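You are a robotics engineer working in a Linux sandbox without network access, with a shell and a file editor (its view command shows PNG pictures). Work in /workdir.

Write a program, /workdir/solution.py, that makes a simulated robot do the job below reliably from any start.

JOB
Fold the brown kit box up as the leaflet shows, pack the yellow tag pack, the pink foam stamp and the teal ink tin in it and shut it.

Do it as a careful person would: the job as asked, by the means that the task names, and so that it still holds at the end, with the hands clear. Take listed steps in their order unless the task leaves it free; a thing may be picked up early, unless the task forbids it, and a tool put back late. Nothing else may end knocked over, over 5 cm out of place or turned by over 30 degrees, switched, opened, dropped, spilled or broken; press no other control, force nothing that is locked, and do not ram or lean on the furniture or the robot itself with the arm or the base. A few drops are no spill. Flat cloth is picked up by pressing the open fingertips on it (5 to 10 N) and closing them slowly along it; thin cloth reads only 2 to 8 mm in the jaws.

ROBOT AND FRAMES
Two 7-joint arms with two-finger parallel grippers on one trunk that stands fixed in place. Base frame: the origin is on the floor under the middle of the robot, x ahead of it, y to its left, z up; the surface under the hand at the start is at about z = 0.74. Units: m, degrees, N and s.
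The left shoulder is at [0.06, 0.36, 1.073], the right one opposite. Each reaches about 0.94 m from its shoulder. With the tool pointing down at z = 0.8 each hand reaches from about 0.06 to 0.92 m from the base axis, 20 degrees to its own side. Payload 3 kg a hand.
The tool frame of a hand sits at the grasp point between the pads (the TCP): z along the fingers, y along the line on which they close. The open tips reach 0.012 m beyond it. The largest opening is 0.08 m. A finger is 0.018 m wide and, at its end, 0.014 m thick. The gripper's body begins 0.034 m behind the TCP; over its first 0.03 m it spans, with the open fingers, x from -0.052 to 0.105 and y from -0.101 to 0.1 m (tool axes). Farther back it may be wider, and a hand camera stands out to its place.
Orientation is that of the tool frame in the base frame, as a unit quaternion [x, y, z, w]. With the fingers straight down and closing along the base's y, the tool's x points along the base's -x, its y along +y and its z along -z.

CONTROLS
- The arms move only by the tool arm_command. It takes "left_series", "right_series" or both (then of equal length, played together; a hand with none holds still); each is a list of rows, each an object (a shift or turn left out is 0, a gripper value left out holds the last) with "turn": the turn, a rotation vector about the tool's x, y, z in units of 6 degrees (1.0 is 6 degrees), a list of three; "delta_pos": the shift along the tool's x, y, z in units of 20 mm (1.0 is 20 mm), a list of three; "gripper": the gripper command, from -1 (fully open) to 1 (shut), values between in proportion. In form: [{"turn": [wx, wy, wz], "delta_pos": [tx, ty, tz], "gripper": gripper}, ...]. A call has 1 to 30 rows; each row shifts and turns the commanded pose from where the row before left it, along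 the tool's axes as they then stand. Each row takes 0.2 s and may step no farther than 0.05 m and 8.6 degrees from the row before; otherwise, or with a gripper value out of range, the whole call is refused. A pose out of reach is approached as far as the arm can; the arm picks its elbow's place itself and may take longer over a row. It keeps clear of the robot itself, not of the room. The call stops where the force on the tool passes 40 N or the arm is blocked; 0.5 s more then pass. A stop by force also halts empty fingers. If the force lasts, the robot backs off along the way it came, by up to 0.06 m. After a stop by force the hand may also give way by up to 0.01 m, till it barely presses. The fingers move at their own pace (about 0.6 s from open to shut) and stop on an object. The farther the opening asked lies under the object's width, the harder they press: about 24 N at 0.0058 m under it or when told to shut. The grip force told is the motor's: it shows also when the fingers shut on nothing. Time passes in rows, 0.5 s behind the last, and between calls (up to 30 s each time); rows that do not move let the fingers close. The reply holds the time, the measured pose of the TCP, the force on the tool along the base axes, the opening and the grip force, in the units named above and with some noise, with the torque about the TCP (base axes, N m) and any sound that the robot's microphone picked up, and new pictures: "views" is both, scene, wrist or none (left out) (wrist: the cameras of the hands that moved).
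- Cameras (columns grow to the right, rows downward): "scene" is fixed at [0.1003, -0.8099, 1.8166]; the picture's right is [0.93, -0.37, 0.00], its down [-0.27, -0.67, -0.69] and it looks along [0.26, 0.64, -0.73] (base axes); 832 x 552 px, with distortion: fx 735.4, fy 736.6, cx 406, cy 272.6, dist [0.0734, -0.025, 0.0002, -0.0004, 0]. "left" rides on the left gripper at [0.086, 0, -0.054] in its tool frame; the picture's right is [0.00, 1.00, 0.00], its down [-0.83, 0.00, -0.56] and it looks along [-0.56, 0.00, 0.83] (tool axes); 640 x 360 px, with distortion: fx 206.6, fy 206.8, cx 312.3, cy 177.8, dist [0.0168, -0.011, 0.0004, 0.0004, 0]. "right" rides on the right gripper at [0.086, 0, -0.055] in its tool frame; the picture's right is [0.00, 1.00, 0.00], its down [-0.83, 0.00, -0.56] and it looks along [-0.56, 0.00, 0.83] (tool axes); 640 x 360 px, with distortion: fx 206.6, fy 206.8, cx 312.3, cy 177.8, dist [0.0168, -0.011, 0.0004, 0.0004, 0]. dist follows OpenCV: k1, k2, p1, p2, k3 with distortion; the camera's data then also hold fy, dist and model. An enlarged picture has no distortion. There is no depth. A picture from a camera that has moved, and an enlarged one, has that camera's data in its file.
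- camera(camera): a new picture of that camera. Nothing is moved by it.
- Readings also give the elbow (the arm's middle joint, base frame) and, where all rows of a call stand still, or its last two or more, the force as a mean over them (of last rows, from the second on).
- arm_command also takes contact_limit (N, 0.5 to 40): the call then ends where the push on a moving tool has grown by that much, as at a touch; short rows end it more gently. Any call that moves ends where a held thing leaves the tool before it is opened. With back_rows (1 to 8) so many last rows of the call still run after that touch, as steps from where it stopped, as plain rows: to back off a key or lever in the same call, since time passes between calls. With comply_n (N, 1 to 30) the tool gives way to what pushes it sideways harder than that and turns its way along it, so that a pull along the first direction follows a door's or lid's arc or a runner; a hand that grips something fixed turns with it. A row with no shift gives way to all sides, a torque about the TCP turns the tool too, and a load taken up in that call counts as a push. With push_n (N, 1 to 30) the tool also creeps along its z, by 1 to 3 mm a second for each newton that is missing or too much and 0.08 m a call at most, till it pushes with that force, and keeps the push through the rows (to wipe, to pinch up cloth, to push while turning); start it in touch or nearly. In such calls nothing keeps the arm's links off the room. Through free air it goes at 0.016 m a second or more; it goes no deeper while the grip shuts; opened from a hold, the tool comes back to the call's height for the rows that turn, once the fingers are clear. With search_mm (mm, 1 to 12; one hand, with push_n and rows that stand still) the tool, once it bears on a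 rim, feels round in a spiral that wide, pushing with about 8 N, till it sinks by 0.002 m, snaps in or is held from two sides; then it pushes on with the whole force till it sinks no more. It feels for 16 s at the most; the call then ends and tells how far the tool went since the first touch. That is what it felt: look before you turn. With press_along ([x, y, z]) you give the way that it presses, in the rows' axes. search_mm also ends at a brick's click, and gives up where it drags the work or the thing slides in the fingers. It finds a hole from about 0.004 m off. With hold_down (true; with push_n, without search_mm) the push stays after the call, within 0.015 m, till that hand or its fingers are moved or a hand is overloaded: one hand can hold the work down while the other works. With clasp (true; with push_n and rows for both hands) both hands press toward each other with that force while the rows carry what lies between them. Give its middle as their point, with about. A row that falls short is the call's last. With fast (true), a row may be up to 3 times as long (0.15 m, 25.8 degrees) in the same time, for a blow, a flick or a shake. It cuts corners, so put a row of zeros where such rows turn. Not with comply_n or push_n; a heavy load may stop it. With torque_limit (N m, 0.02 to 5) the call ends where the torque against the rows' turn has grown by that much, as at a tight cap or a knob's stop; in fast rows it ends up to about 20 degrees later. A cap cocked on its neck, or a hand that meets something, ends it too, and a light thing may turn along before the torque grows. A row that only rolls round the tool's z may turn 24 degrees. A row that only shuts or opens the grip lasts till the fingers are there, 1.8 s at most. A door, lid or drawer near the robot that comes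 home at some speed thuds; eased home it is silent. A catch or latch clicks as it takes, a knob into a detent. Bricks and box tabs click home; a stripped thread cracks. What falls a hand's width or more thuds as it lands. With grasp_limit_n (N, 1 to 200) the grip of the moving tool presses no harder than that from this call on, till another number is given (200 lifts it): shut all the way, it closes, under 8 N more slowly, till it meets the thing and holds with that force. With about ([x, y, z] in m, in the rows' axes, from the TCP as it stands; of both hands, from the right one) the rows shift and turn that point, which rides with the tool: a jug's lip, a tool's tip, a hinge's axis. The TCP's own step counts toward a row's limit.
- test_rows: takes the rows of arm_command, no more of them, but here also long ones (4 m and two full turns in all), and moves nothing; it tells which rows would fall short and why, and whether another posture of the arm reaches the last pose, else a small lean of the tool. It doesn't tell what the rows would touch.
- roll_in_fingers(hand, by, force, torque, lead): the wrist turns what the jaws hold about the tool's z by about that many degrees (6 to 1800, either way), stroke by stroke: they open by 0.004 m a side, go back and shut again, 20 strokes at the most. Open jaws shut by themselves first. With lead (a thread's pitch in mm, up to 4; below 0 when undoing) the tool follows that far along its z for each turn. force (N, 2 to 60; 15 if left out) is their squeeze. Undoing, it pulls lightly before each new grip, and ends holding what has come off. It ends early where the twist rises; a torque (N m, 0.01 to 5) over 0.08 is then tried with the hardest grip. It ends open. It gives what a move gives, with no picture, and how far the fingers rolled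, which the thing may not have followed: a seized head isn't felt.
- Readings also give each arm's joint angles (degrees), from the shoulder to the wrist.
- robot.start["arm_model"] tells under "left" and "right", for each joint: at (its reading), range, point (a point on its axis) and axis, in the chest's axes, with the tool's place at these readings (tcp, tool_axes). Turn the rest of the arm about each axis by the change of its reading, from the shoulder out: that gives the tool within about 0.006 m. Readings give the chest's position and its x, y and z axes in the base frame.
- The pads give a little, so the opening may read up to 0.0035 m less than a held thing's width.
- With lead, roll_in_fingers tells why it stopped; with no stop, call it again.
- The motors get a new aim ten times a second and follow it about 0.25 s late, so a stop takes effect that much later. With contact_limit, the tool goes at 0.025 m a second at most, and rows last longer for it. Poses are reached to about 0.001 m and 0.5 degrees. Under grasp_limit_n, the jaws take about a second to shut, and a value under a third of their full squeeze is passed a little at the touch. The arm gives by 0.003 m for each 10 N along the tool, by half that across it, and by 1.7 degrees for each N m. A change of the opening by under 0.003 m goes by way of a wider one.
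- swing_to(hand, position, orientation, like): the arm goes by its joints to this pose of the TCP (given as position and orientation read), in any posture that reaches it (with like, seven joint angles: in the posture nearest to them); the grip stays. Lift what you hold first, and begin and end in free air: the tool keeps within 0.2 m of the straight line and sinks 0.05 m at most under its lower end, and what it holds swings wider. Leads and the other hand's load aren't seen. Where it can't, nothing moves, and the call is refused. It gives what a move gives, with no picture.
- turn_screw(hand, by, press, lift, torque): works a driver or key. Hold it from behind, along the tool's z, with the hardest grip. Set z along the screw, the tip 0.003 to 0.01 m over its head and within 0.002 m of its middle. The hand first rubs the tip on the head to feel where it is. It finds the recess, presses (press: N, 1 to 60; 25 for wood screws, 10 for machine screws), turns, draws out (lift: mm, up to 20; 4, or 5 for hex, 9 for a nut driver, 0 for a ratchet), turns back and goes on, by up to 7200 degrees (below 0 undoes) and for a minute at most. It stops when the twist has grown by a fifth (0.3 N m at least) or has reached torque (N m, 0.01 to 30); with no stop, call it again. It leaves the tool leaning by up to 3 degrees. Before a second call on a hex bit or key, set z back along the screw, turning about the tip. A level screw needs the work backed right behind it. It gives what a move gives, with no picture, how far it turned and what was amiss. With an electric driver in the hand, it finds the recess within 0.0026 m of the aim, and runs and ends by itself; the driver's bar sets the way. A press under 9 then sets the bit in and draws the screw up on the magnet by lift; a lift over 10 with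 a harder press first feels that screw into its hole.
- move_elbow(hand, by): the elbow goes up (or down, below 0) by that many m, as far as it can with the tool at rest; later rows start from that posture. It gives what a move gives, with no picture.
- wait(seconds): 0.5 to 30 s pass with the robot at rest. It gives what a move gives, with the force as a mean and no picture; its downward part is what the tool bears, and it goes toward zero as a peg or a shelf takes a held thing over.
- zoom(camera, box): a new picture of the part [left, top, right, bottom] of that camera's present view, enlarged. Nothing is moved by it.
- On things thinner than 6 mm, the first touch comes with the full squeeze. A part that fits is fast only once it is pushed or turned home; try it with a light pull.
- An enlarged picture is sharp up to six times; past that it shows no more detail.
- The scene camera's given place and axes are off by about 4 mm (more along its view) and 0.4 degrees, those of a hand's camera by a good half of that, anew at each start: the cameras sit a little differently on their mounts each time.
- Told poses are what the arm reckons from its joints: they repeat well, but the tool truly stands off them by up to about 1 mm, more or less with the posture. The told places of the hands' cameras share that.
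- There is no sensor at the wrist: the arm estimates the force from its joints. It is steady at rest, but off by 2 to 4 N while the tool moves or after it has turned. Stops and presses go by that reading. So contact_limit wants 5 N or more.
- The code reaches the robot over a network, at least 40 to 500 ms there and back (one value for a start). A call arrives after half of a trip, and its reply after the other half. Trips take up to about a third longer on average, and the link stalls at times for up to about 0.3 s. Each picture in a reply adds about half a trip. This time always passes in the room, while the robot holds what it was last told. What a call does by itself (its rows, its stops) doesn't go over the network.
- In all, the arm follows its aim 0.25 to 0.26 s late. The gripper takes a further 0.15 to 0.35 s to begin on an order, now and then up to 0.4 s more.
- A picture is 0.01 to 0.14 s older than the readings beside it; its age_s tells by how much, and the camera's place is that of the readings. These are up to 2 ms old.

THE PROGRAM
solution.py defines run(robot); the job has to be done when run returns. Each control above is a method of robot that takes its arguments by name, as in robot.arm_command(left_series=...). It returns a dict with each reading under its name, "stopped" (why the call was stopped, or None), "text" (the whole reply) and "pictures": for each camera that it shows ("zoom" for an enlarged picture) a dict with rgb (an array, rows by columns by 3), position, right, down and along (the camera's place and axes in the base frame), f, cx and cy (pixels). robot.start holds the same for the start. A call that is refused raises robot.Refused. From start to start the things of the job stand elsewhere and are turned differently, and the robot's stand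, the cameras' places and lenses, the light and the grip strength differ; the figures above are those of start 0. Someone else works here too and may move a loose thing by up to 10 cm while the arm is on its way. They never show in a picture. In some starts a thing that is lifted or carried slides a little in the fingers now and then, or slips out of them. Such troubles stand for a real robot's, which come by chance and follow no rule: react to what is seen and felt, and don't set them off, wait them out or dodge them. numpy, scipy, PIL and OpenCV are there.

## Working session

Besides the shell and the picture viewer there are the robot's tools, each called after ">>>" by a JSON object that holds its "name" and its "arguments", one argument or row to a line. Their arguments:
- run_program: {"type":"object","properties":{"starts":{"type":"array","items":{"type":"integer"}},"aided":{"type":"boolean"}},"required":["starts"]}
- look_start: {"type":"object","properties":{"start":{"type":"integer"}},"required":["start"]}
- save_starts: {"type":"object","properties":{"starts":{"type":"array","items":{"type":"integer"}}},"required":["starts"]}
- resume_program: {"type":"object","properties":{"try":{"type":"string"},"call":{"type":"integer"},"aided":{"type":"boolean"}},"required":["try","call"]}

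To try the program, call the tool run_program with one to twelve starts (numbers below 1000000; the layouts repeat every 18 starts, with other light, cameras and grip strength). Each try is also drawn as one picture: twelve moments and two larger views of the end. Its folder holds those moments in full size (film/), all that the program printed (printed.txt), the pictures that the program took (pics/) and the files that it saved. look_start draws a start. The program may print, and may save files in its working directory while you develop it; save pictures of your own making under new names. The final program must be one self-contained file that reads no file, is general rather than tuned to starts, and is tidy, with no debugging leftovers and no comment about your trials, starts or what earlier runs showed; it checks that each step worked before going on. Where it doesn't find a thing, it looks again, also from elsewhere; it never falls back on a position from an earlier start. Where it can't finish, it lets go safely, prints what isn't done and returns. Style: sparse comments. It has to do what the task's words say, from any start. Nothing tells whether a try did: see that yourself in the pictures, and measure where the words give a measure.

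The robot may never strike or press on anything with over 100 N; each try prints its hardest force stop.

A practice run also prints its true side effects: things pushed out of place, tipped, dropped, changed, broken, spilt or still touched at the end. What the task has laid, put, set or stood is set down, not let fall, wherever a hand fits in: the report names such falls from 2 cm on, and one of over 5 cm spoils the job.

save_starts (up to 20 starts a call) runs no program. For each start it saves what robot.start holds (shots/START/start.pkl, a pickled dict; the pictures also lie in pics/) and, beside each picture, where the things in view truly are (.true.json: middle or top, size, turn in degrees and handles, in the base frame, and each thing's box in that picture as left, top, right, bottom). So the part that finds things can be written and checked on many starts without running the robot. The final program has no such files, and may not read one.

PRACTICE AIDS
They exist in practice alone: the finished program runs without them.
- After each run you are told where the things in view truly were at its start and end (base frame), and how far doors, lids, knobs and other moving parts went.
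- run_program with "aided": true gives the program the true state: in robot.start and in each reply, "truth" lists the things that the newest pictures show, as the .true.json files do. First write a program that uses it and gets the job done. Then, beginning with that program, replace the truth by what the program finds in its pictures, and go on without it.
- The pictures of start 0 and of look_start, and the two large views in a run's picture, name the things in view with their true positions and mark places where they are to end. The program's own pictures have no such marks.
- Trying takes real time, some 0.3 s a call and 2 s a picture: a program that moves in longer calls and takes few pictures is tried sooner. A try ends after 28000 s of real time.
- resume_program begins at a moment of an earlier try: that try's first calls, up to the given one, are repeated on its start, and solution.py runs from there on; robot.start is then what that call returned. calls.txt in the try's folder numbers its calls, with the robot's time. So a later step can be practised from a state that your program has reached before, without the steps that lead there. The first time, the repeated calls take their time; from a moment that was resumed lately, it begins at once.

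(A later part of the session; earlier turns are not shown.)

>>> {"name": "run_program", "arguments": {
  "starts": [3,2,16,11],
  "aided": true
}}

```text
start 3: the program ran to its end; ended at 395 s after 181 calls; force stops 0; side effects: none; picture: runs/048_start3/film.png
truly, at the start (base frame, m): brown kit box middle [0.609, -0.034, 0.747], turned -177.0 degrees; yellow tag pack middle [0.66, 0.283, 0.755], turned 99.0 degrees; brown kit box inside top [0.609, -0.035, 0.749], turned -177.0 degrees; pink foam stamp middle [0.553, 0.217, 0.756], turned -99.0 degrees; teal ink tin middle [0.542, 0.294, 0.756], turned -83.0 degrees; brown kit box right side middle [0.491, -0.039, 0.747], turned to 0.0 degrees (shut 90.0, open 0.0); brown kit box right front ear middle [0.486, 0.068, 0.747], turned to -0.0 degrees (shut 90.0, open 0.0); brown kit box right back ear middle [0.496, -0.147, 0.747], turned to 0.0 degrees (shut 90.0, open 0.0); brown kit box inner wall middle [0.601, 0.134, 0.747], turned to -0.0 degrees (shut 90.0, open 0.0); brown kit box wall top middle [0.602, 0.104, 0.747], turned to -0.0 degrees (shut 90.0, open 0.0); brown kit box front wall middle [0.604, 0.074, 0.747], turned to -0.0 degrees (shut 90.0, open 0.0); brown kit box back wall middle [0.614, -0.142, 0.747], turned to -0.0 degrees (shut 90.0, open 0.0); brown kit box right lid wing middle [0.512, -0.253, 0.747], turned to 0.0 degrees (shut 90.0, open 0.0); brown kit box left front ear middle [0.722, 0.079, 0.747], turned to -0.0 degrees (shut 90.0, open 0.0); brown kit box lid middle [0.619, -0.245, 0.747], turned to 0.0 degrees (shut 90.0, open 0.0); black work board middle [0.7, -0.051, 0.743], turned -87.0 degrees
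truly, at the end (base frame, m): brown kit box inside top [0.538, 0.045, 0.749], turned -174.0 degrees; brown kit box inner wall middle [0.528, 0.145, 0.801], turned to 56.8 degrees (shut 90.0, open 0.0); brown kit box wall top middle [0.525, 0.168, 0.785], turned to 54.0 degrees (shut 90.0, open 0.0); brown kit box front wall middle [0.527, 0.148, 0.765], turned to 40.1 degrees (shut 90.0, open 0.0); brown kit box right front ear middle [0.468, 0.12, 0.774], turned to 86.1 degrees (shut 90.0, open 0.0); brown kit box lid flap middle [0.531, 0.118, 0.774], turned to 89.7 degrees (shut 90.0, open 0.0); brown kit box left front ear middle [0.592, 0.133, 0.774], turned to 86.0 degrees (shut 90.0, open 0.0); brown kit box lid middle [0.538, 0.042, 0.798], turned to 90.8 degrees (shut 90.0, open 0.0); brown kit box right lid wing middle [0.451, 0.036, 0.778], turned to 88.0 degrees (shut 90.0, open 0.0); brown kit box right side middle [0.447, 0.037, 0.774], turned to 89.7 degrees (shut 90.0, open 0.0); brown kit box left lid wing middle [0.625, 0.054, 0.778], turned to 88.0 degrees (shut 90.0, open 0.0); brown kit box left side middle [0.629, 0.056, 0.774], turned to 89.7 degrees (shut 90.0, open 0.0); brown kit box left back ear middle [0.608, -0.019, 0.774], turned to 101.1 degrees (shut 90.0, open 0.0); brown kit box back wall middle [0.546, -0.034, 0.774], turned to 90.8 degrees (shut 90.0, open 0.0); brown kit box right back ear middle [0.483, -0.032, 0.774], turned to 101.5 degrees (shut 90.0, open 0.0); black work board middle [0.701, -0.051, 0.743], turned -87.0 degrees
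truly, parts that move: brown kit box right side turns from 90 (shut) to 0 (open) degrees: 0 at the start, -4.8 to 146.4 on the way, 89.7 at the end; brown kit box right front ear turns from 90 (shut) to 0 (open) degrees: -0 at the start, -27.9 to 146.4 on the way, 86.1 at the end; brown kit box right back ear turns from 90 (shut) to 0 (open) degrees: 0 at the start, -27.9 to 154.9 on the way, 101.5 at the end; brown kit box inner wall turns from 90 (shut) to 0 (open) degrees: -0 at the start, -0 to 99 on the way, 56.8 at the end; brown kit box wall top turns from 90 (shut) to 0 (open) degrees: -0 at the start, -0 to 97.8 on the way, 54 at the end; brown kit box front wall turns from 90 (shut) to 0 (open) degrees: -0 at the start, -0 to 90.5 on the way, 40.1 at the end; brown kit box back wall turns from 90 (shut) to 0 (open) degrees: -0 at the start, -2.3 to 91.3 on the way, 90.8 at the end; brown kit box right lid wing turns from 90 (shut) to 0 (open) degrees: 0 at the start, -8.7 to 114.8 on the way, 88 at the end
== shut t=395 Ls=90 Rs=90 Lfe=86 Rfe=86 Fw=40 Wt=54 Iw=57 Lbe=101 Rbe=102 Bw=91 Lid=91 Lw=88 Rw=88 Fl=90 box=[0.538, 0.047, 0.747] yaw=-174.0 tilt=0

start 2: the program ran to its end; ended at 405 s after 189 calls; force stops 0; side effects: none; picture: runs/048_start2/film.png
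truly, at the start (base frame, m): brown kit box middle [0.521, -0.045, 0.747], turned 180.0 degrees; yellow tag pack middle [0.678, 0.225, 0.755], turned 147.0 degrees; brown kit box inside top [0.521, -0.047, 0.749], turned 180.0 degrees; pink foam stamp middle [0.391, 0.297, 0.756], turned -85.0 degrees; teal ink tin middle [0.472, 0.339, 0.756], turned -29.0 degrees; brown kit box right side middle [0.402, -0.045, 0.747], turned to 0.0 degrees (shut 90.0, open 0.0); brown kit box back wall middle [0.52, -0.153, 0.747], turned to -0.0 degrees (shut 90.0, open 0.0); brown kit box right back ear middle [0.402, -0.152, 0.747], turned to 0.0 degrees (shut 90.0, open 0.0); brown kit box front wall middle [0.521, 0.063, 0.747], turned to -0.0 degrees (shut 90.0, open 0.0); black work board middle [0.611, -0.067, 0.743], turned -90.0 degrees; brown kit box right front ear middle [0.403, 0.063, 0.747], turned to -0.0 degrees (shut 90.0, open 0.0); brown kit box left side middle [0.639, -0.045, 0.747], turned to 0.0 degrees (shut 90.0, open 0.0); brown kit box wall top middle [0.521, 0.093, 0.747], turned to -0.0 degrees (shut 90.0, open 0.0); brown kit box left back ear middle [0.638, -0.153, 0.747], turned to 0.0 degrees (shut 90.0, open 0.0); brown kit box lid middle [0.52, -0.256, 0.747], turned to 0.0 degrees (shut 90.0, open 0.0); brown kit box inner wall middle [0.521, 0.123, 0.747], turned to -0.0 degrees (shut 90.0, open 0.0)
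truly, at the end (base frame, m): brown kit box middle [0.462, 0.09, 0.747], turned 179.0 degrees; yellow tag pack middle [0.497, 0.085, 0.758], turned 178.0 degrees; brown kit box inside top [0.462, 0.089, 0.749], turned 179.0 degrees; pink foam stamp middle [0.428, 0.059, 0.759], turned 89.0 degrees; teal ink tin middle [0.43, 0.116, 0.759], turned -42.0 degrees; brown kit box left side middle [0.554, 0.089, 0.774], turned to 90.2 degrees (shut 90.0, open 0.0); brown kit box right front ear middle [0.346, 0.2, 0.748], turned to 1.0 degrees (shut 90.0, open 0.0); brown kit box wall top middle [0.464, 0.169, 0.801], turned to 85.2 degrees (shut 90.0, open 0.0); brown kit box left front ear middle [0.526, 0.168, 0.774], turned to 89.6 degrees (shut 90.0, open 0.0); brown kit box front wall middle [0.464, 0.172, 0.774], turned to 89.5 degrees (shut 90.0, open 0.0); brown kit box inner wall middle [0.464, 0.165, 0.775], turned to 94.0 degrees (shut 90.0, open 0.0); brown kit box left back ear middle [0.523, 0.012, 0.774], turned to 91.8 degrees (shut 90.0, open 0.0); brown kit box right side middle [0.344, 0.092, 0.748], turned to 0.0 degrees (shut 90.0, open 0.0); brown kit box back wall middle [0.461, -0.018, 0.747], turned to 0.0 degrees (shut 90.0, open 0.0); black work board middle [0.611, -0.067, 0.743], turned -90.0 degrees; brown kit box right back ear middle [0.343, -0.015, 0.748], turned to 1.0 degrees (shut 90.0, open 0.0)
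truly, parts that move: brown kit box right side turns from 90 (shut) to 0 (open) degrees: 0 at the start, -4.3 to 0 on the way, 0 at the end; brown kit box back wall turns from 90 (shut) to 0 (open) degrees: -0 at the start, -0.2 to 1.5 on the way, 0 at the end; brown kit box right back ear turns from 90 (shut) to 0 (open) degrees: 0 at the start, 0 to 1.6 on the way, 1 at the end; brown kit box front wall turns from 90 (shut) to 0 (open) degrees: -0 at the start, -0.1 to 90.5 on the way, 89.5 at the end; brown kit box right front ear turns from 90 (shut) to 0 (open) degrees: -0 at the start, -0 to 1.3 on the way, 1 at the end; brown kit box left side turns from 90 (shut) to 0 (open) degrees: 0 at the start, 0 to 146.5 on the way, 90.2 at the end; brown kit box wall top turns from 90 (shut) to 0 (open) degrees: -0 at the start, -0 to 98.6 on the way, 85.2 at the end; brown kit box left back ear turns from 90 (shut) to 0 (open) degrees: 0 at the start, -27.9 to 159.3 on the way, 91.8 at the end
FAILED RuntimeError('short')
== packed t=369 Ls=90 Rs=0 Lfe=90 Rfe=1 Fw=90 Wt=85 Iw=94 Lbe=92 Rbe=1 Bw=0 Lid=-0 Lw=53 Rw=56 Fl=22 box=[0.462, 0.09, 0.747] yaw=179.0 tilt=0

start 16: the program ran to its end; ended at 68 s after 31 calls; force stops 0; side effects: kit box is still touched; picture: runs/048_start16/film.png
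truly, at the start (base frame, m): brown kit box middle [0.727, -0.003, 0.747], turned 175.0 degrees; yellow tag pack middle [0.752, 0.246, 0.755], turned 129.0 degrees; brown kit box inside top [0.727, -0.005, 0.749], turned 175.0 degrees; pink foam stamp middle [0.803, 0.447, 0.754], turned -89.0 degrees; teal ink tin middle [0.703, 0.45, 0.754], turned 126.0 degrees; brown kit box right side middle [0.609, 0.007, 0.747], turned to 0.0 degrees (shut 90.0, open 0.0); brown kit box right back ear middle [0.6, -0.1, 0.747], turned to 0.0 degrees (shut 90.0, open 0.0); brown kit box back wall middle [0.717, -0.111, 0.747], turned to -0.0 degrees (shut 90.0, open 0.0); brown kit box right front ear middle [0.619, 0.114, 0.747], turned to -0.0 degrees (shut 90.0, open 0.0); brown kit box right lid wing middle [0.6, -0.207, 0.747], turned to 0.0 degrees (shut 90.0, open 0.0); brown kit box front wall middle [0.737, 0.104, 0.747], turned to -0.0 degrees (shut 90.0, open 0.0); brown kit box lid middle [0.708, -0.214, 0.747], turned to 0.0 degrees (shut 90.0, open 0.0); black work board middle [0.815, -0.033, 0.743], turned -95.0 degrees; brown kit box wall top middle [0.74, 0.134, 0.747], turned to -0.0 degrees (shut 90.0, open 0.0); brown kit box left side middle [0.845, -0.014, 0.747], turned to 0.0 degrees (shut 90.0, open 0.0); brown kit box left back ear middle [0.835, -0.121, 0.747], turned to 0.0 degrees (shut 90.0, open 0.0)
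truly, at the end (base frame, m): brown kit box middle [0.646, 0.003, 0.747], turned 176.0 degrees; yellow tag pack middle [0.76, 0.265, 0.755], turned 175.0 degrees; brown kit box inside top [0.646, 0.002, 0.749], turned 176.0 degrees; teal ink tin middle [0.703, 0.45, 0.754], turned 126.0 degrees; brown kit box left side middle [0.74, -0.003, 0.774], turned to 84.3 degrees (shut 90.0, open 0.0); brown kit box right side middle [0.528, 0.012, 0.748], turned to 0.2 degrees (shut 90.0, open 0.0); brown kit box left front ear middle [0.753, 0.103, 0.773], turned to -10.5 degrees (shut 90.0, open 0.0); brown kit box right back ear middle [0.521, -0.096, 0.748], turned to 0.9 degrees (shut 90.0, open 0.0); brown kit box front wall middle [0.654, 0.111, 0.747], turned to 0.0 degrees (shut 90.0, open 0.0); brown kit box back wall middle [0.639, -0.105, 0.748], turned to 0.1 degrees (shut 90.0, open 0.0); black work board middle [0.815, -0.033, 0.743], turned -95.0 degrees; brown kit box wall top middle [0.656, 0.141, 0.747], turned to -0.0 degrees (shut 90.0, open 0.0); brown kit box left back ear middle [0.738, -0.11, 0.773], turned to -10.5 degrees (shut 90.0, open 0.0); brown kit box right front ear middle [0.536, 0.119, 0.748], turned to 0.0 degrees (shut 90.0, open 0.0); brown kit box inner wall middle [0.658, 0.171, 0.748], turned to 0.1 degrees (shut 90.0, open 0.0); brown kit box right lid wing middle [0.524, -0.203, 0.748], turned to 0.0 degrees (shut 90.0, open 0.0)
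truly, parts that move: brown kit box right side turns from 90 (shut) to 0 (open) degrees: 0 at the start, -3.7 to 0.2 on the way, 0.2 at the end; brown kit box right back ear turns from 90 (shut) to 0 (open) degrees: 0 at the start, 0 to 0.9 on the way, 0.9 at the end; brown kit box back wall turns from 90 (shut) to 0 (open) degrees: -0 at the start, -0.1 to 0.1 on the way, 0.1 at the end; brown kit box right front ear turns from 90 (shut) to 0 (open) degrees: -0 at the start, -0 to -0 on the way, 0 at the end; brown kit box right lid wing turns from 90 (shut) to 0 (open) degrees: 0 at the start, 0 to 0 on the way, 0 at the end; brown kit box front wall turns from 90 (shut) to 0 (open) degrees: -0 at the start, -0 to -0 on the way, 0 at the end; brown kit box lid turns from 90 (shut) to 0 (open) degrees: 0 at the start, 0 to 0 on the way, -0 at the end; brown kit box wall top turns from 90 (shut) to 0 (open) degrees: -0 at the start, -0 to -0 on the way, -0 at the end
FAILED RuntimeError('short')
== shoved t=34 Ls=0 Rs=0 Lfe=0 Rfe=-0 Fw=-0 Wt=-0 Iw=0 Lbe=0 Rbe=0 Bw=0 Lid=-0 Lw=-0 Rw=0 Fl=0 box=[0.645, 0.001, 0.748] yaw=175.0 tilt=0

start 11: the program ran to its end; ended at 437 s after 183 calls; force stops 2, the hardest at 40 N; side effects: none; picture: runs/048_start11/film.png
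truly, at the start (base frame, m): brown kit box middle [0.598, -0.098, 0.747], turned -175.0 degrees; yellow tag pack middle [0.485, 0.178, 0.755], turned -28.0 degrees; brown kit box inside top [0.598, -0.099, 0.749], turned -175.0 degrees; pink foam stamp middle [0.724, 0.192, 0.756], turned -90.0 degrees; teal ink tin middle [0.61, 0.147, 0.756], turned 97.0 degrees; brown kit box back wall middle [0.607, -0.205, 0.747], turned to -0.0 degrees (shut 90.0, open 0.0); black work board middle [0.69, -0.112, 0.743], turned -85.0 degrees; brown kit box left back ear middle [0.725, -0.195, 0.747], turned to 0.0 degrees (shut 90.0, open 0.0); brown kit box right back ear middle [0.49, -0.215, 0.747], turned to 0.0 degrees (shut 90.0, open 0.0); brown kit box left side middle [0.716, -0.088, 0.747], turned to 0.0 degrees (shut 90.0, open 0.0); brown kit box right side middle [0.481, -0.107, 0.747], turned to 0.0 degrees (shut 90.0, open 0.0); brown kit box lid middle [0.616, -0.308, 0.747], turned to 0.0 degrees (shut 90.0, open 0.0); leaflet middle [0.861, -0.097, 0.879], turned -85.0 degrees; brown kit box front wall middle [0.589, 0.01, 0.747], turned to -0.0 degrees (shut 90.0, open 0.0); brown kit box left lid wing middle [0.723, -0.303, 0.747], turned to 0.0 degrees (shut 90.0, open 0.0); brown kit box right lid wing middle [0.509, -0.32, 0.747], turned to 0.0 degrees (shut 90.0, open 0.0)
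truly, at the end (base frame, m): brown kit box inside top [0.5, -0.023, 0.749], turned -160.0 degrees; brown kit box inner wall middle [0.465, 0.072, 0.803], turned to 51.0 degrees (shut 90.0, open 0.0); brown kit box wall top middle [0.458, 0.092, 0.786], turned to 55.3 degrees (shut 90.0, open 0.0); brown kit box right front ear middle [0.413, 0.032, 0.774], turned to 86.3 degrees (shut 90.0, open 0.0); brown kit box front wall middle [0.464, 0.074, 0.765], turned to 40.8 degrees (shut 90.0, open 0.0); brown kit box lid flap middle [0.475, 0.046, 0.775], turned to 89.6 degrees (shut 90.0, open 0.0); brown kit box left front ear middle [0.53, 0.075, 0.774], turned to 86.2 degrees (shut 90.0, open 0.0); brown kit box lid middle [0.501, -0.025, 0.799], turned to 90.4 degrees (shut 90.0, open 0.0); brown kit box right lid wing middle [0.417, -0.053, 0.778], turned to 88.0 degrees (shut 90.0, open 0.0); brown kit box right side middle [0.413, -0.053, 0.774], turned to 89.8 degrees (shut 90.0, open 0.0); brown kit box left lid wing middle [0.582, 0.008, 0.778], turned to 88.0 degrees (shut 90.0, open 0.0); brown kit box left side middle [0.585, 0.01, 0.774], turned to 89.8 degrees (shut 90.0, open 0.0); brown kit box left back ear middle [0.583, -0.064, 0.774], turned to 108.0 degrees (shut 90.0, open 0.0); brown kit box back wall middle [0.527, -0.098, 0.774], turned to 91.1 degrees (shut 90.0, open 0.0); brown kit box right back ear middle [0.463, -0.108, 0.774], turned to 108.5 degrees (shut 90.0, open 0.0); black work board middle [0.69, -0.112, 0.743], turned -85.0 degrees
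truly, parts that move: brown kit box back wall turns from 90 (shut) to 0 (open) degrees: -0 at the start, -2.5 to 92.4 on the way, 91.1 at the end; brown kit box left back ear turns from 90 (shut) to 0 (open) degrees: 0 at the start, -27.9 to 158.3 on the way, 108 at the end; brown kit box right back ear turns from 90 (shut) to 0 (open) degrees: 0 at the start, -27.9 to 154.4 on the way, 108.5 at the end; brown kit box left side turns from 90 (shut) to 0 (open) degrees: 0 at the start, 0 to 146.5 on the way, 89.8 at the end; brown kit box right side turns from 90 (shut) to 0 (open) degrees: 0 at the start, -4.7 to 146.9 on the way, 89.8 at the end; brown kit box lid turns from 90 (shut) to 0 (open) degrees: 0 at the start, -0.9 to 90.4 on the way, 90.4 at the end; brown kit box front wall turns from 90 (shut) to 0 (open) degrees: -0 at the start, -0 to 90.5 on the way, 40.8 at the end; brown kit box left lid wing turns from 90 (shut) to 0 (open) degrees: 0 at the start, 0 to 108.7 on the way, 88 at the end
== shut t=436 Ls=90 Rs=90 Lfe=86 Rfe=86 Fw=41 Wt=55 Iw=51 Lbe=108 Rbe=108 Bw=91 Lid=90 Lw=88 Rw=88 Fl=90 box=[0.499, -0.021, 0.747] yaw=-160.0 tilt=0
```

```bash
cd /workdir/runs; cut -c1-190 048_start3/log.txt | sed -n 1,200p
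```

```text
down l[102.9 156.4   1.7] F[-1.  0. -0.] r[ 147.2 -244.2    1.3] F[ 2. -0.  0.]  [0. 0. 1.] -177.0 0 sw 4 -2
pushed l[ 17.4 156.5   2. ] F[-0.  0.  1.] r[  60.5 -244.6    1.5] F[ 1. -1.  3.]  [-80.  -3.   2.] -177.0 0 sw 2 -2
== shoved t=13 Ls=0 Rs=0 Lfe=0 Rfe=-0 Fw=-0 Wt=-0 Iw=0 Lbe=0 Rbe=0 Bw=0 Lid=-0 Lw=-0 Rw=0 Fl=0 box=[0.529, -0.041, 0.748] yaw=-177.0 tilt=0
level left 15 11 1.1 None [ 0.1  0.2 -0.4]
seesaw l[112.9  29.3  19. ] F[-1. -1.  0.] r[-85.5 -31.5   4.8] F[-2.  1. 13.] Ls=0 Rs=-5 Lfe=0 Rfe=0 [0. 0. 7.] -177.0 3 sw 25 8
hold l[102.3  31.   15.6] F[ 4. -0. -3.] r[-84.5 -30.7   4.4] F[-12.  -1.  24.] Ls=13 Rs=0 Lfe=0 Rfe=0 [0. 1. 1.] -177.0 0 sw 24 11
top l[21.2 32.  44.1] F[ 3. -1. 16.] r[-84.1 -30.5   4.3] F[-9. -1. 23.] Ls=142 Rs=0 Lfe=-13 Rfe=0 [0. 2. 1.] -177.0 0 sw 24 11
back l[63.7 32.1 59.2] F[ 1. -1.  1.] r[-83.5 -30.6   4.3] F[-8. -0. 24.] Ls=85 Rs=0 Lfe=-12 Rfe=0 [0. 2. 1.] -176.0 0 sw 25 11
pin l[73.6 31.6 14.8] F[-3.  1. 18.] r[-83.9 -31.1   4.3] F[-6. -0. 22.] Ls=85 Rs=0 Lfe=-12 Rfe=0 [ 1. -0.  1.] -176.0 0 sw 8 11
45 l[75.4 31.3 14.9] F[-0.  1. 17.] r[-94.  -30.8  44.6] F[-10.  -1.   2.] Ls=84 Rs=36 Lfe=-12 Rfe=0 [ 3. -0.  1.] -176.0 0 sw 8 0
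top l[75.6 31.2 15. ] F[ 1.  0. 16.] r[-19.1 -30.4  41. ] F[-9.  1. 16.] Ls=84 Rs=143 Lfe=-12 Rfe=-16 [ 3. -1.  1.] -176.0 0 sw 8 1
end l[ 73.7  31.6 105.7] F[-0. -2. -1.] r[-64.6 -31.6 108.1] F[-2.  3.  0.] Ls=84 Rs=85 Lfe=-11 Rfe=-12 [ 2. -0.  1.] -176.0 0 sw 8 0
== sides t=64 Ls=84 Rs=85 Lfe=-11 Rfe=-12 Fw=0 Wt=-0 Iw=0 Lbe=-11 Rbe=-12 Bw=-0 Lid=-0 Lw=-0 Rw=0 Fl=0 box=[0.531, -0.039, 0.747] yaw=-176.0 tilt=0
grab 0.0025 l[-135.5  102.    97.1] F[-1. -2.  0.] r[ 91.  -39.4  29. ] F[-3.  1.  6.] Ls=90 Rs=84 [-1. -1.  1.] -176.0 0 sw 9 9
top l[-55.1  51.3  27.4] F[-1.  0.  0.] r[ 91.8 -39.5  29. ] F[-0.  1.  4.] Ls=90 Rs=86 Lfe=-11 Rfe=146 Fw=-0 Wt=0 Iw=0 Lbe=-11 Rbe=-12 Bw=0 box=[0.531, -0.039, 0.747] yaw=-176.0 tilt=0 [0. 
back l[-53.5 107.1  82. ] F[-0. -1.  0.] r[ 91.7 -39.3  29. ] F[-1.  1.  3.] Ls=90 Rs=82 Lfe=-11 Rfe=84 Fw=-0 Wt=0 Iw=0 Lbe=-11 Bw=0 Lw=0 box=[0.531, -0.039, 0.747] yaw=-176.0 tilt=0 [0. 0. 
top l[51.4 51.5 27.5] F[-2. -2.  1.] r[ 91.5 -39.1  28.9] F[-1.  1.  4.] Ls=90 Rs=82 Lfe=146 Rfe=84 Fw=-0 Wt=0 Iw=0 Lbe=-11 Bw=0 Lw=0 box=[0.531, -0.039, 0.747] yaw=-176.0 tilt=0 [0. 0. 1.] 
back l[ 53.4 107.1  82.2] F[-3. -1. -0.] r[ 91.5 -39.   28.9] F[-1.  0.  4.] Ls=90 Rs=82 Lfe=83 Rfe=84 Fw=-0 Wt=0 Iw=0 Lbe=-11 Bw=0 Lw=0 box=[0.531, -0.039, 0.747] yaw=-176.0 tilt=0 [0. 0. 1
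== ears t=94 Ls=90 Rs=82 Lfe=83 Rfe=84 Fw=-0 Wt=0 Iw=0 Lbe=-11 Rbe=-12 Bw=0 Lid=-0 Lw=0 Rw=0 Fl=0 box=[0.531, -0.039, 0.747] yaw=-176.0 tilt=0
lifted l[ 60.6 220.8  28.3] F[ 1.  0. -0.] r[ 90.7 -39.7  61.1] F[-2.  1. -1.] Rs=82 Lfe=83 Rfe=84 Fw=-0 Wt=0 Iw=0 [ 0.  2. 27.] -176.0 7 sw 12 11
under l[ 60.1 208.2  28.3] F[1. 0. 0.] r[ 90.7 -39.6  60.9] F[-1.  2. -2.] Rs=82 Lfe=83 Rfe=84 Fw=-0 Wt=0 Iw=0 [ 0.  2. 27.] -176.0 8 sw 12 11
lowered l[ 60.4 196.1  27.8] F[ 0.  3. -0.] r[ 90.8 -40.8  28.9] F[-3. -2.  7.] Rs=82 Lfe=83 Rfe=84 Fw=13 Wt=8 Iw=7 [-1. -1.  1.] -176.0 0 sw 12 9
70 l[ 60.1 131.2  91.9] F[1. 2. 0.] Rs=82 Lfe=88 Rfe=84 Fw=61 Wt=9 Iw=8 [-1. -1.  1.] -176.0 0 sw 9 9
90 l[-49.8  96.5  97.8] F[-1.  2.  0.] Rs=82 Lfe=89 Rfe=88 Fw=83 Wt=6 Iw=5 [-2. -2.  1.] -175.0 0 sw 8 9
over30 l[-49.7  92.6  85.2] F[-1.  2.  5.] Rs=82 Lfe=90 Rfe=91 Fw=90 Wt=15 Iw=13 [-1. -1.  1.] -175.0 0 sw 9 9
over50 l[-49.2  81.3  74.9] F[0. 1. 5.] Rs=82 Lfe=90 Rfe=94 Fw=90 Wt=34 Iw=14 [-1. -1.  1.] -175.0 0 sw 10 9
over62 l[-49.2  76.1  66.1] F[-0.  1.  5.] Rs=82 Lfe=90 Rfe=96 Fw=90 Wt=46 Iw=14 [-1. -1.  1.] -175.0 0 sw 11 9
down l[-49.2  77.3   9.3] F[-1. -1.  5.] Rs=90 Lfe=90 Rfe=90 Fw=90 Wt=97 Iw=57 [0. 3. 1.] -177.0 0 sw -2 9
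squeeze 0.0179 l[-49.7  77.7  10.8] F[-1.  0.  7.] Rs=89 Lfe=90 Rfe=90 Fw=89 Wt=78 Iw=91 [0. 3. 1.] -177.0 0 sw -2 9
squeeze 0.0174 l[-49.7  77.7  10.9] F[-2.  1.  8.] Rs=89 Lfe=90 Rfe=90 Fw=89 Wt=77 Iw=92 [0. 3. 1.] -177.0 0 sw -2 9
squeeze 0.0168 l[-49.7  77.9  11. ] F[-1.  1.  8.] Rs=89 Lfe=90 Rfe=90 Fw=89 Wt=76 Iw=94 [0. 2. 1.] -177.0 0 sw -3 9
squeeze 0.0162 l[-49.7  77.9  11.2] F[-3.  2.  8.] Rs=89 Lfe=90 Rfe=90 Fw=89 Wt=75 Iw=96 [1. 2. 1.] -177.0 0 sw -3 9
squeeze 0.0157 l[-49.7  77.9  11.2] F[-2.  1.  8.] Rs=89 Lfe=90 Rfe=90 Fw=89 Wt=74 Iw=98 [1. 2. 1.] -177.0 0 sw -3 9
palm l[-49.3  76.   10.1] F[-10.   7.  35.] Rs=89 Lfe=90 Rfe=90 Fw=89 Wt=84 Iw=81 [1. 2. 1.] -177.0 0 sw -2 9
== rolled t=143 Ls=90 Rs=85 Lfe=87 Rfe=84 Fw=52 Wt=55 Iw=58 Lbe=-11 Rbe=-12 Bw=0 Lid=-0 Lw=1 Rw=0 Fl=0 box=[0.53, -0.038, 0.747] yaw=-176.0 tilt=0
grab 0.0025 l[92.4 50.1 30.2] F[-4.  2.  8.] r[-135.8 -102.    97.3] F[-1.  2.  0.] Ls=90 Rs=85 [1. 1. 1.] -176.0 0 sw 9 1
top l[92.7 49.2 30.3] F[-3.  0.  6.] r[-59.4 -42.5  27.7] F[0. 0. 0.] Ls=90 Rs=82 Lbe=-11 Rbe=155 [ 1. -0.  1.] -176.0 0 sw 9 11
back l[92.8 49.3 30.3] F[-2. -1.  5.] r[ -55.3 -106.7   82.9] F[-2.  2. -1.] Ls=90 Rs=78 Rbe=88 [ 1. -0.  2.] -176.0 0 sw 9 6
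top l[92.8 49.3 30.2] F[-2. -1.  6.] r[ 57.9 -41.   28.2] F[-1.  2.  1.] Ls=90 Rs=78 Lbe=157 Rbe=88 [ 1. -0.  2.] -176.0 0 sw 9 12
back l[92.9 49.4 30.2] F[-2. -1.  5.] r[  52.5 -106.    82.1] F[-2.  3.  0.] Ls=90 Lbe=90 Rbe=88 [ 1. -0.  1.] -176.0 0 sw 9 10
== bears t=181 Ls=90 Rs=78 Lfe=87 Rfe=84 Fw=42 Wt=55 Iw=57 Lbe=90 Rbe=88 Bw=-0 Lid=-0 Lw=1 Rw=0 Fl=0 box=[0.531, -0.038, 0.747] yaw=-176.0 tilt=0
== carried t=187 Ls=85 Rs=78 Lfe=83 Rfe=84 Fw=42 Wt=55 Iw=57 Lbe=90 Rbe=88 Bw=-0 Lid=0 Lw=1 Rw=0 Fl=0 box=[0.525, 0.042, 0.748] yaw=-176.0 tilt=0
seesaw l[ -79.8 -179.3    4.5] F[-1.  1. 12.] r[  99.5 -248.    19. ] F[-2.  1. -1.] Bw=-0 Lid=-0 Lw=1 Rw=-8 [-1.  0.  7.] -176.0 3 sw -4 11
hold l[ -79.7 -180.4    4.3] F[-8. -0. 18.] r[  89.1 -250.4   15.9] F[ 5. -3. -2.] Bw=-0 Lid=1 Lw=14 Rw=-0 [ 1. -2.  2.] -176.0 0 sw 1 11
45 l[ -79.5 -180.5    4.1] F[-9.  0. 19.] r[  78.2 -250.7   39. ] F[ 3. -2. -2.] Bw=-0 Lid=0 Lw=45 Rw=0 [ 1. -2.  2.] -177.0 0 sw 1 10
top l[ -79.5 -180.8    4. ] F[-7. -2. 17.] r[  44.5 -251.8   52.3] F[4. 0. 0.] Bw=-0 Lid=0 Lw=96 Rw=0 [ 2. -2.  2.] -177.0 0 sw 1 10
top l[ -79.2 -180.7    4. ] F[-7. -2. 18.] r[  44.5 -252.1   52.3] F[ 3. -0.  1.] Bw=-0 Lid=0 Lw=96 Rw=0 [ 3. -2.  2.] -177.0 0 sw 1 10
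back l[ -79.1 -180.7    4.1] F[-6. -2. 18.] r[  76.4 -248.5   41.3] F[-1.  0. -1.] Bw=-0 Lid=0 Lw=54 Rw=0 [ 3. -2.  2.] -177.0 0 sw 1 11
== farw t=208 Ls=85 Rs=78 Lfe=83 Rfe=84 Fw=42 Wt=55 Iw=57 Lbe=90 Rbe=88 Bw=-0 Lid=0 Lw=54 Rw=0 Fl=0 box=[0.529, 0.04, 0.748] yaw=-177.0 tilt=0
elbow right 16 25 2.0 None [-1.9  0.1  0.4]
pin l[ -79.3 -179.9    4. ] F[-3. -3. 16.] r[  51.4 -288.8   10.5] F[-4.  2. 24.] Bw=-0 Lid=0 Lw=54 Rw=0 [0. 0. 1.] -177.0 0 sw 1 25
45 l[ -82.5 -199.4   38.5] F[-9.  0.  1.] r[  52.9 -289.1   10.5] F[-1.  2. 23.] Bw=-0 Lid=-0 Lw=54 Rw=37 [ 4. -0.  2.] -178.0 0 sw -8 25
top l[ -44.1 -200.4   52.5] F[-4. -4.  2.] r[  53.2 -289.1   10.6] F[-1.  2. 24.] Bw=-0 Lid=-0 Lw=54 Rw=96 [ 6. -0.  1.] -178.0 0 sw -5 25
top l[ -43.9 -199.9   52.4] F[-4. -3.  1.] r[  53.2 -288.9   10.6] F[-0.  2. 23.] Bw=-0 Lid=-0 Lw=54 Rw=96 [ 7. -0.  1.] -178.0 0 sw -6 25
back l[ -87.5 -191.6   17.9] F[-0. -1.  1.] r[  53.2 -288.9   10.6] F[-1.  2. 23.] Bw=-0 Lid=-0 Lw=54 Rw=54 [ 7. -0.  1.] -178.0 0 sw 8 25
== nearw t=232 Ls=85 Rs=78 Lfe=83 Rfe=84 Fw=42 Wt=55 Iw=57 Lbe=90 Rbe=88 Bw=-0 Lid=-0 Lw=54 Rw=54 Fl=2 box=[0.536, 0.04, 0.747] yaw=-178.0 tilt=0
loose l[ -88.1 -199.9    7.9] F[ 1. -0.  1.] r[  51.  -287.6   10.5] F[-0.  1. 24.] Bw=-0 Lid=-0 Lw=54 Rw=89 Fl=2 [0. 0. 2.] -178.0 0 sw 9 25
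lift l[ -87.6 -199.2   30. ] F[-2. -1.  1.] r[ -53.8 -354.8   11.7] F[-1.  1.  2.] Bw=-0 Lid=-1 Lw=54 Rw=82 Fl=1 [-1.  1. 13.] -178.0 7 sw 9 36
[0.545, -0.269, 0.759]
under l[ -87.9 -199.4   29.7] F[-1. -1.  1.] r[ -53.7 -339.1    6.1] F[-2.  2.  0.] Bw=-0 Lid=-1 Lw=54 Rw=82 Fl=1 [-1.  1. 13.] -178.0 7 sw 9 36
lowered l[ -86.9 -199.8    7.2] F[-4.  7. 21.] r[ -53.2 -337.5    4.5] F[ 1. -6. -1.] Bw=-0 Lid=0 Lw=54 Rw=93 Fl=14 [0. 0. 2.] -178.0 0 sw 10 36
60 l[ -86.6 -200.1    7.2] F[-3.  6. 20.] r[ -53.9 -317.1   30. ] F[-1. -3.  2.] Bw=-0 Lid=0 Lw=54 Rw=93 Fl=59 [0. 0. 2.] -178.0 0 sw 10 36
90 l[ -86.3 -200.8    7.4] F[-2.  5. 20.] r[ -53.7 -299.4   35.1] F[-2. -3.  1.] Bw=-0 Lid=0 Lw=54 Rw=93 Fl=87 [0. 0. 2.] -178.0 0 sw 10 35
back l[ -86.1 -201.2    7.4] F[-1.  3. 19.] r[ -53.7 -338.4   27.8] F[-1.  2.  1.] Bw=-0 Lid=0 Lw=54 Rw=93 Fl=42 [-0. -1.  2.] -178.0 0 sw 10 36
SHORT left 10 1
SHORT left 11 2
level right 36 13 2.1 None [-2.1 -0.1  0.4]
grab 0.0025 l[-90.9  49.8  30.8] F[-5.  2. 11.] r[ -61.8 -337.7   27.5] F[-1.  2.  1.] Ls=85 [0. 2. 1.] -177.0 0 sw 12 13
top l[-90.6  49.8  30.8] F[-4.  1. 12.] r[ -53.7 -262.4   14.1] F[-1.  1.  2.] Bw=0 Lid=-0 Lw=54 Rw=54 Fl=155 [1. 2. 1.] -177.0 0 sw 12 17
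top l[-90.6  50.   30.7] F[-4.  1. 12.] r[ -53.9 -262.3   14.1] F[-1.  1.  3.] Bw=0 Lid=-0 Lw=54 Rw=54 Fl=155 [1. 2. 1.] -177.0 0 sw 12 17
back l[-90.5  49.8  30.7] F[-3.  1.  9.] r[ -53.6 -333.2   37.6] F[0. 1. 1.] Bw=0 Lid=-0 Lw=54 Rw=54 Fl=90 [1. 2. 1.] -177.0 0 sw 12 13
== flap t=270 Ls=85 Rs=90 Lfe=83 Rfe=87 Fw=42 Wt=55 Iw=57 Lbe=90 Rbe=88 Bw=0 Lid=-0 Lw=54 Rw=54 Fl=90 box=[0.539, 0.042, 0.747] yaw=-177.0 tilt=0
lift l[-91.5  49.8  50.3] F[ 1. -2.  1.] r[ -85.  -308.2   11. ] F[-2.  1.  1.] Lbe=90 Rbe=88 Bw=-2 Lid=-1 Lw=54 Rw=54 Fl=90 [-0. -2. 18.] -177.0 8 sw 17 16
[0.555, -0.247, 0.806]
under l[-91.4  50.   50.4] F[ 0. -2.  1.] r[ -85.4 -292.2    9. ] F[-1.  2.  1.] Lbe=90 Rbe=88 Bw=-2 Lid=-1 Lw=54 Rw=54 Fl=90 [-0. -1. 18.] -177.0 8 sw 17 17
lowered l[-90.5  49.7  30.6] F[-4. -0. 13.] r[ -85.  -290.3   10.8] F[-0. -0.  1.] Lbe=90 Rbe=88 Bw=3 Lid=3 Lw=54 Rw=54 Fl=90 [1. 2. 1.] -177.0 0 sw 12 16
bw30 l[-90.4  49.8  30.6] F[-5.  1. 13.] r[ -85.4 -264.4   88.6] F[-1.  1.  1.] Lbe=90 Rbe=88 Bw=16 Lid=17 Lw=54 Rw=54 Fl=90 [1. 2. 2.] -177.0 0 sw 12 7
bw60 l[-90.3  49.7  30.6] F[-4. -1. 12.] r[ -85.4 -188.5  165.1] F[-1.  0.  0.] Lbe=90 Rbe=88 Bw=47 Lid=18 Lw=54 Rw=54 Fl=90 [1. 2. 2.] -177.0 0 sw 12 -3
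bw90 l[-90.2  49.7  30.6] F[-6. -1. 16.] r[-85.5 -90.7 193.3] F[-1.  1.  1.] Lbe=90 Rbe=89 Bw=78 Lid=16 Lw=54 Rw=54 Fl=90 [1. 2. 2.] -177.0 0 sw 12 -1
lid l[-90.1  49.6  30.6] F[-5. -1. 16.] r[-85.8 -27.1 178.1] F[-2.  0.  1.] Lbe=91 Rbe=90 Bw=90 Lid=26 Lw=54 Rw=54 Fl=90 [1. 2. 2.] -177.0 0 sw 12 8
back l[-90.1  49.6  30.7] F[-5. -1. 17.] r[ -85.3 -237.3  124.8] F[-1.  1.  0.] Bw=42 Lid=10 Lw=54 Rw=54 Fl=90 [1. 2. 2.] -177.0 0 sw 12 2
SHORT left 7 4
SHORT left 6 3
== step8 t=295 Ls=85 Rs=85 Lfe=83 Rfe=84 Fw=42 Wt=55 Iw=57 Lbe=90 Rbe=88 Bw=41 Lid=10 Lw=54 Rw=54 Fl=90 box=[0.539, 0.041, 0.747] yaw=-177.0 tilt=0
pick yellow tag pack gap 43 az 189 0 0.066 moved 0
down 0 [0.9, -0.6, -0.6]
lifted 0.0473 0.0473 None (array([-0.4, -0.4, -3.2]), 0, 0)
over 0.0473 None (array([-0.6,  0.6, -3. ]), 0, 1)
low [-1.1, -1.7, 0.5] (array([-0.9,  0.1, -3.1]), 0, 1) [0.573, 0.038, 0.759]
packed yellow tag pack [34. -5. 12.] 3.0 0
pick pink foam stamp gap 37 az 81 0 0.063 moved 0
down 0 [-1.8, -1.0, 0.7]
lifted 0.0442 0.0442 None (array([ 0.2, -0.3, -4.2]), 0, 0)
over 0.0442 None (array([ 0.1, -0.5, -4.6]), 0, 0)
low [-0.5, -2.1, -0.5] (array([ 0.4, -0.2, -4.3]), 0, 0) [0.506, 0.007, 0.76]
packed pink foam stamp [-35. -32.  13.] -87.0 0
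pick teal ink tin gap 115 az 97 0 0.066 moved 0
down 0 [-1.2, -0.7, 0.6]
lifted 0.0459 0.0459 None (array([ 0.5,  0.3, -4.8]), 0, 0)
over 0.0459 None (array([ 0.3, -0.2, -5.3]), 0, 0)
low [0.1, -2.3, -0.2] (array([  0.4,   0.1, -12.8]), 0, 0) [0.503, 0.065, 0.769]
packed teal ink tin [-35.  26.  13.] -87.0 0
== packed t=344 Ls=85 Rs=85 Lfe=83 Rfe=84 Fw=42 Wt=55 Iw=57 Lbe=90 Rbe=88 Bw=41 Lid=10 Lw=54 Rw=54 Fl=90 box=[0.539, 0.041, 0.747] yaw=-177.0 tilt=0
level left 12 6 1.2 None [-0.3 -1.2 -0.3]
level right 21 5 1.4 None [-1.9  0.1  1.1]
held l[-50.1  73.4  57.5] F[-5. -1. 20.] r[  69.1 -231.1   77.5] F[-1.  1.  1.] Bw=41 Lid=10 Fl=90 [ 1. -0.  1.] -177.0 0 sw 6 5
up l[-49.6  73.9  57.1] F[-9.  2. 23.] r[ 68.8  -9.4 141.5] F[-1.  1.  3.] Bw=90 Lid=36 Rw=54 Fl=90 [ 1. -0.  1.] -177.0 0 sw 6 9
eased l[-49.4  74.3  56.9] F[-8.  4. 24.] r[ 68.6 -26.6 152.3] F[-0.  2.  0.] Bw=90 Lid=27 Lw=54 Rw=54 Fl=90 [ 1. -0.  1.] -177.0 0 sw 6 9
there l[-121.3  -27.1  152.6] F[-0.  0. -1.] r[ 69.5 -27.1 152.1] F[-2.  1.  2.] Bw=90 Lid=27 Lw=54 Rw=54 Fl=90 [ 1. -0.  1.] -177.0 0 sw -3 9
sq l[-104.6  -16.3  146.7] F[-4. -1.  0.] r[ 55.5 -22.8 147.9] F[4. 1. 1.] Bw=89 Lid=29 Lw=78 Rw=76 Fl=90 [0. 1. 1.] -176.0 0 sw -4 10
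sq l[-92.7 -18.2 147.7] F[-12.  -1.   1.] r[ 43.7 -24.9 148.7] F[12.  2.  0.] Bw=88 Lid=28 Lw=110 Rw=106 Fl=90 [-1.  2.  2.] -176.0 0 sw -5 9
42 l[-91.5   5.4 124.6] F[-9.  1.  2.] r[ 43.4   0.5 131.3] F[ 8. -0.  2.] Bw=89 Lid=43 Lw=109 Rw=110 Fl=90 [-1.  2.  1.] -175.0 0 sw -7 9
50 l[-90.7  14.1 110.2] F[-8. -1.  1.] r[ 42.4  10.4 119.4] F[8. 1. 2.] Bw=88 Lid=52 Lw=109 Rw=114 Fl=90 [-2.  2.  1.] -175.0 0 sw -10 7
58 l[-90.4  21.8  93.9] F[-8. -0.  1.] r[ 42.1  18.3 105.8] F[ 8. -0.  1.] Bw=88 Lid=60 Lw=109 Rw=115 Fl=90 [-2.  2.  1.] -175.0 0 sw -12 6
rel l[-130.7   21.3   94.3] F[-1.  1.  0.] r[ 58.2  11.2 122.6] F[-0.  2.  2.] Bw=90 Lid=56 Lw=81 Rw=82 Fl=90 [-1.  2.  1.] -175.0 0 sw -14 3
elbow right 3 -27 1.9 None [-1.7  0.2  0.7]
ramp l[-34.5  89.2  78.3] F[-0. -0. -1.] r[ 58.   11.7 104. ] F[-0.  1.  1.] Bw=91 Lid=64 Lw=82 Rw=84 Fl=90 [0. 3. 1.] -174.0 0 sw 20 -30
tuck l[-35.2  70.8  74.4] F[-1. -0. -2.] r[ 58.5  11.8 104.2] F[-1.  1.  3.] Bw=91 Lid=63 Lw=82 Rw=84 Fl=114 [0. 3. 1.] -174.0 0 sw 21 -30
72 l[-35.   72.7  65.3] F[-2.  1.  9.] r[58.3 16.3 93.3] F[ 0. -1.  5.] Wt=56 Bw=91 Lid=69 Lw=85 Rw=85 Fl=115 [0. 3. 1.] -174.0 0 sw 22 -30
77 l[-34.9  74.5  64.4] F[-1.  1.  4.] r[58.4 18.6 85.5] F[-0.  1.  5.] Wt=56 Bw=91 Lid=74 Lw=86 Rw=86 Fl=117 [0. 3. 1.] -174.0 0 sw 23 -30
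off l[-35.  133.6 102.3] F[-1. -1.  0.] r[58.5 18.9 84.3] F[-0.  2.  3.] Bw=91 Lid=75 Lw=86 Rw=86 Fl=91 [0. 3. 1.] -174.0 0 sw 20 -30
93 l[-35.  133.6 102.5] F[-1. -0.  1.] r[58.3 22.  59.6] F[-2.  0.  5.] Wt=54 Bw=91 Lid=91 Lw=88 Rw=88 Fl=90 [0. 4. 1.] -174.0 0 sw 20 -31
], [0.0, 1.0, 0.0], [-0.0001, 0.0, 1.0]]
up l[-34.9 133.6 102.4] F[-1. -0.  0.] r[57.7 21.9 77.6] F[-1.  2.  0.] Bw=91 Lid=91 Lw=88 Rw=88 Fl=90 [0. 4. 1.] -174.0 0 sw 20 -30
up l[-34.9 133.6 102.4] F[-1. -1.  1.] r[ 58.   22.9 197.6] F[-1.  2. -1.] Bw=91 Lid=91 Lw=88 Rw=88 Fl=90 [0. 4. 1.] -174.0 0 sw 20 -29
== shut t=395 Ls=90 Rs=90 Lfe=86 Rfe=86 Fw=40 Wt=54 Iw=57 Lbe=101 Rbe=102 Bw=91 Lid=91 Lw=88 Rw=88 Fl=90 box=[0.538, 0.047, 0.747] yaw=-174.0 tilt=0
```

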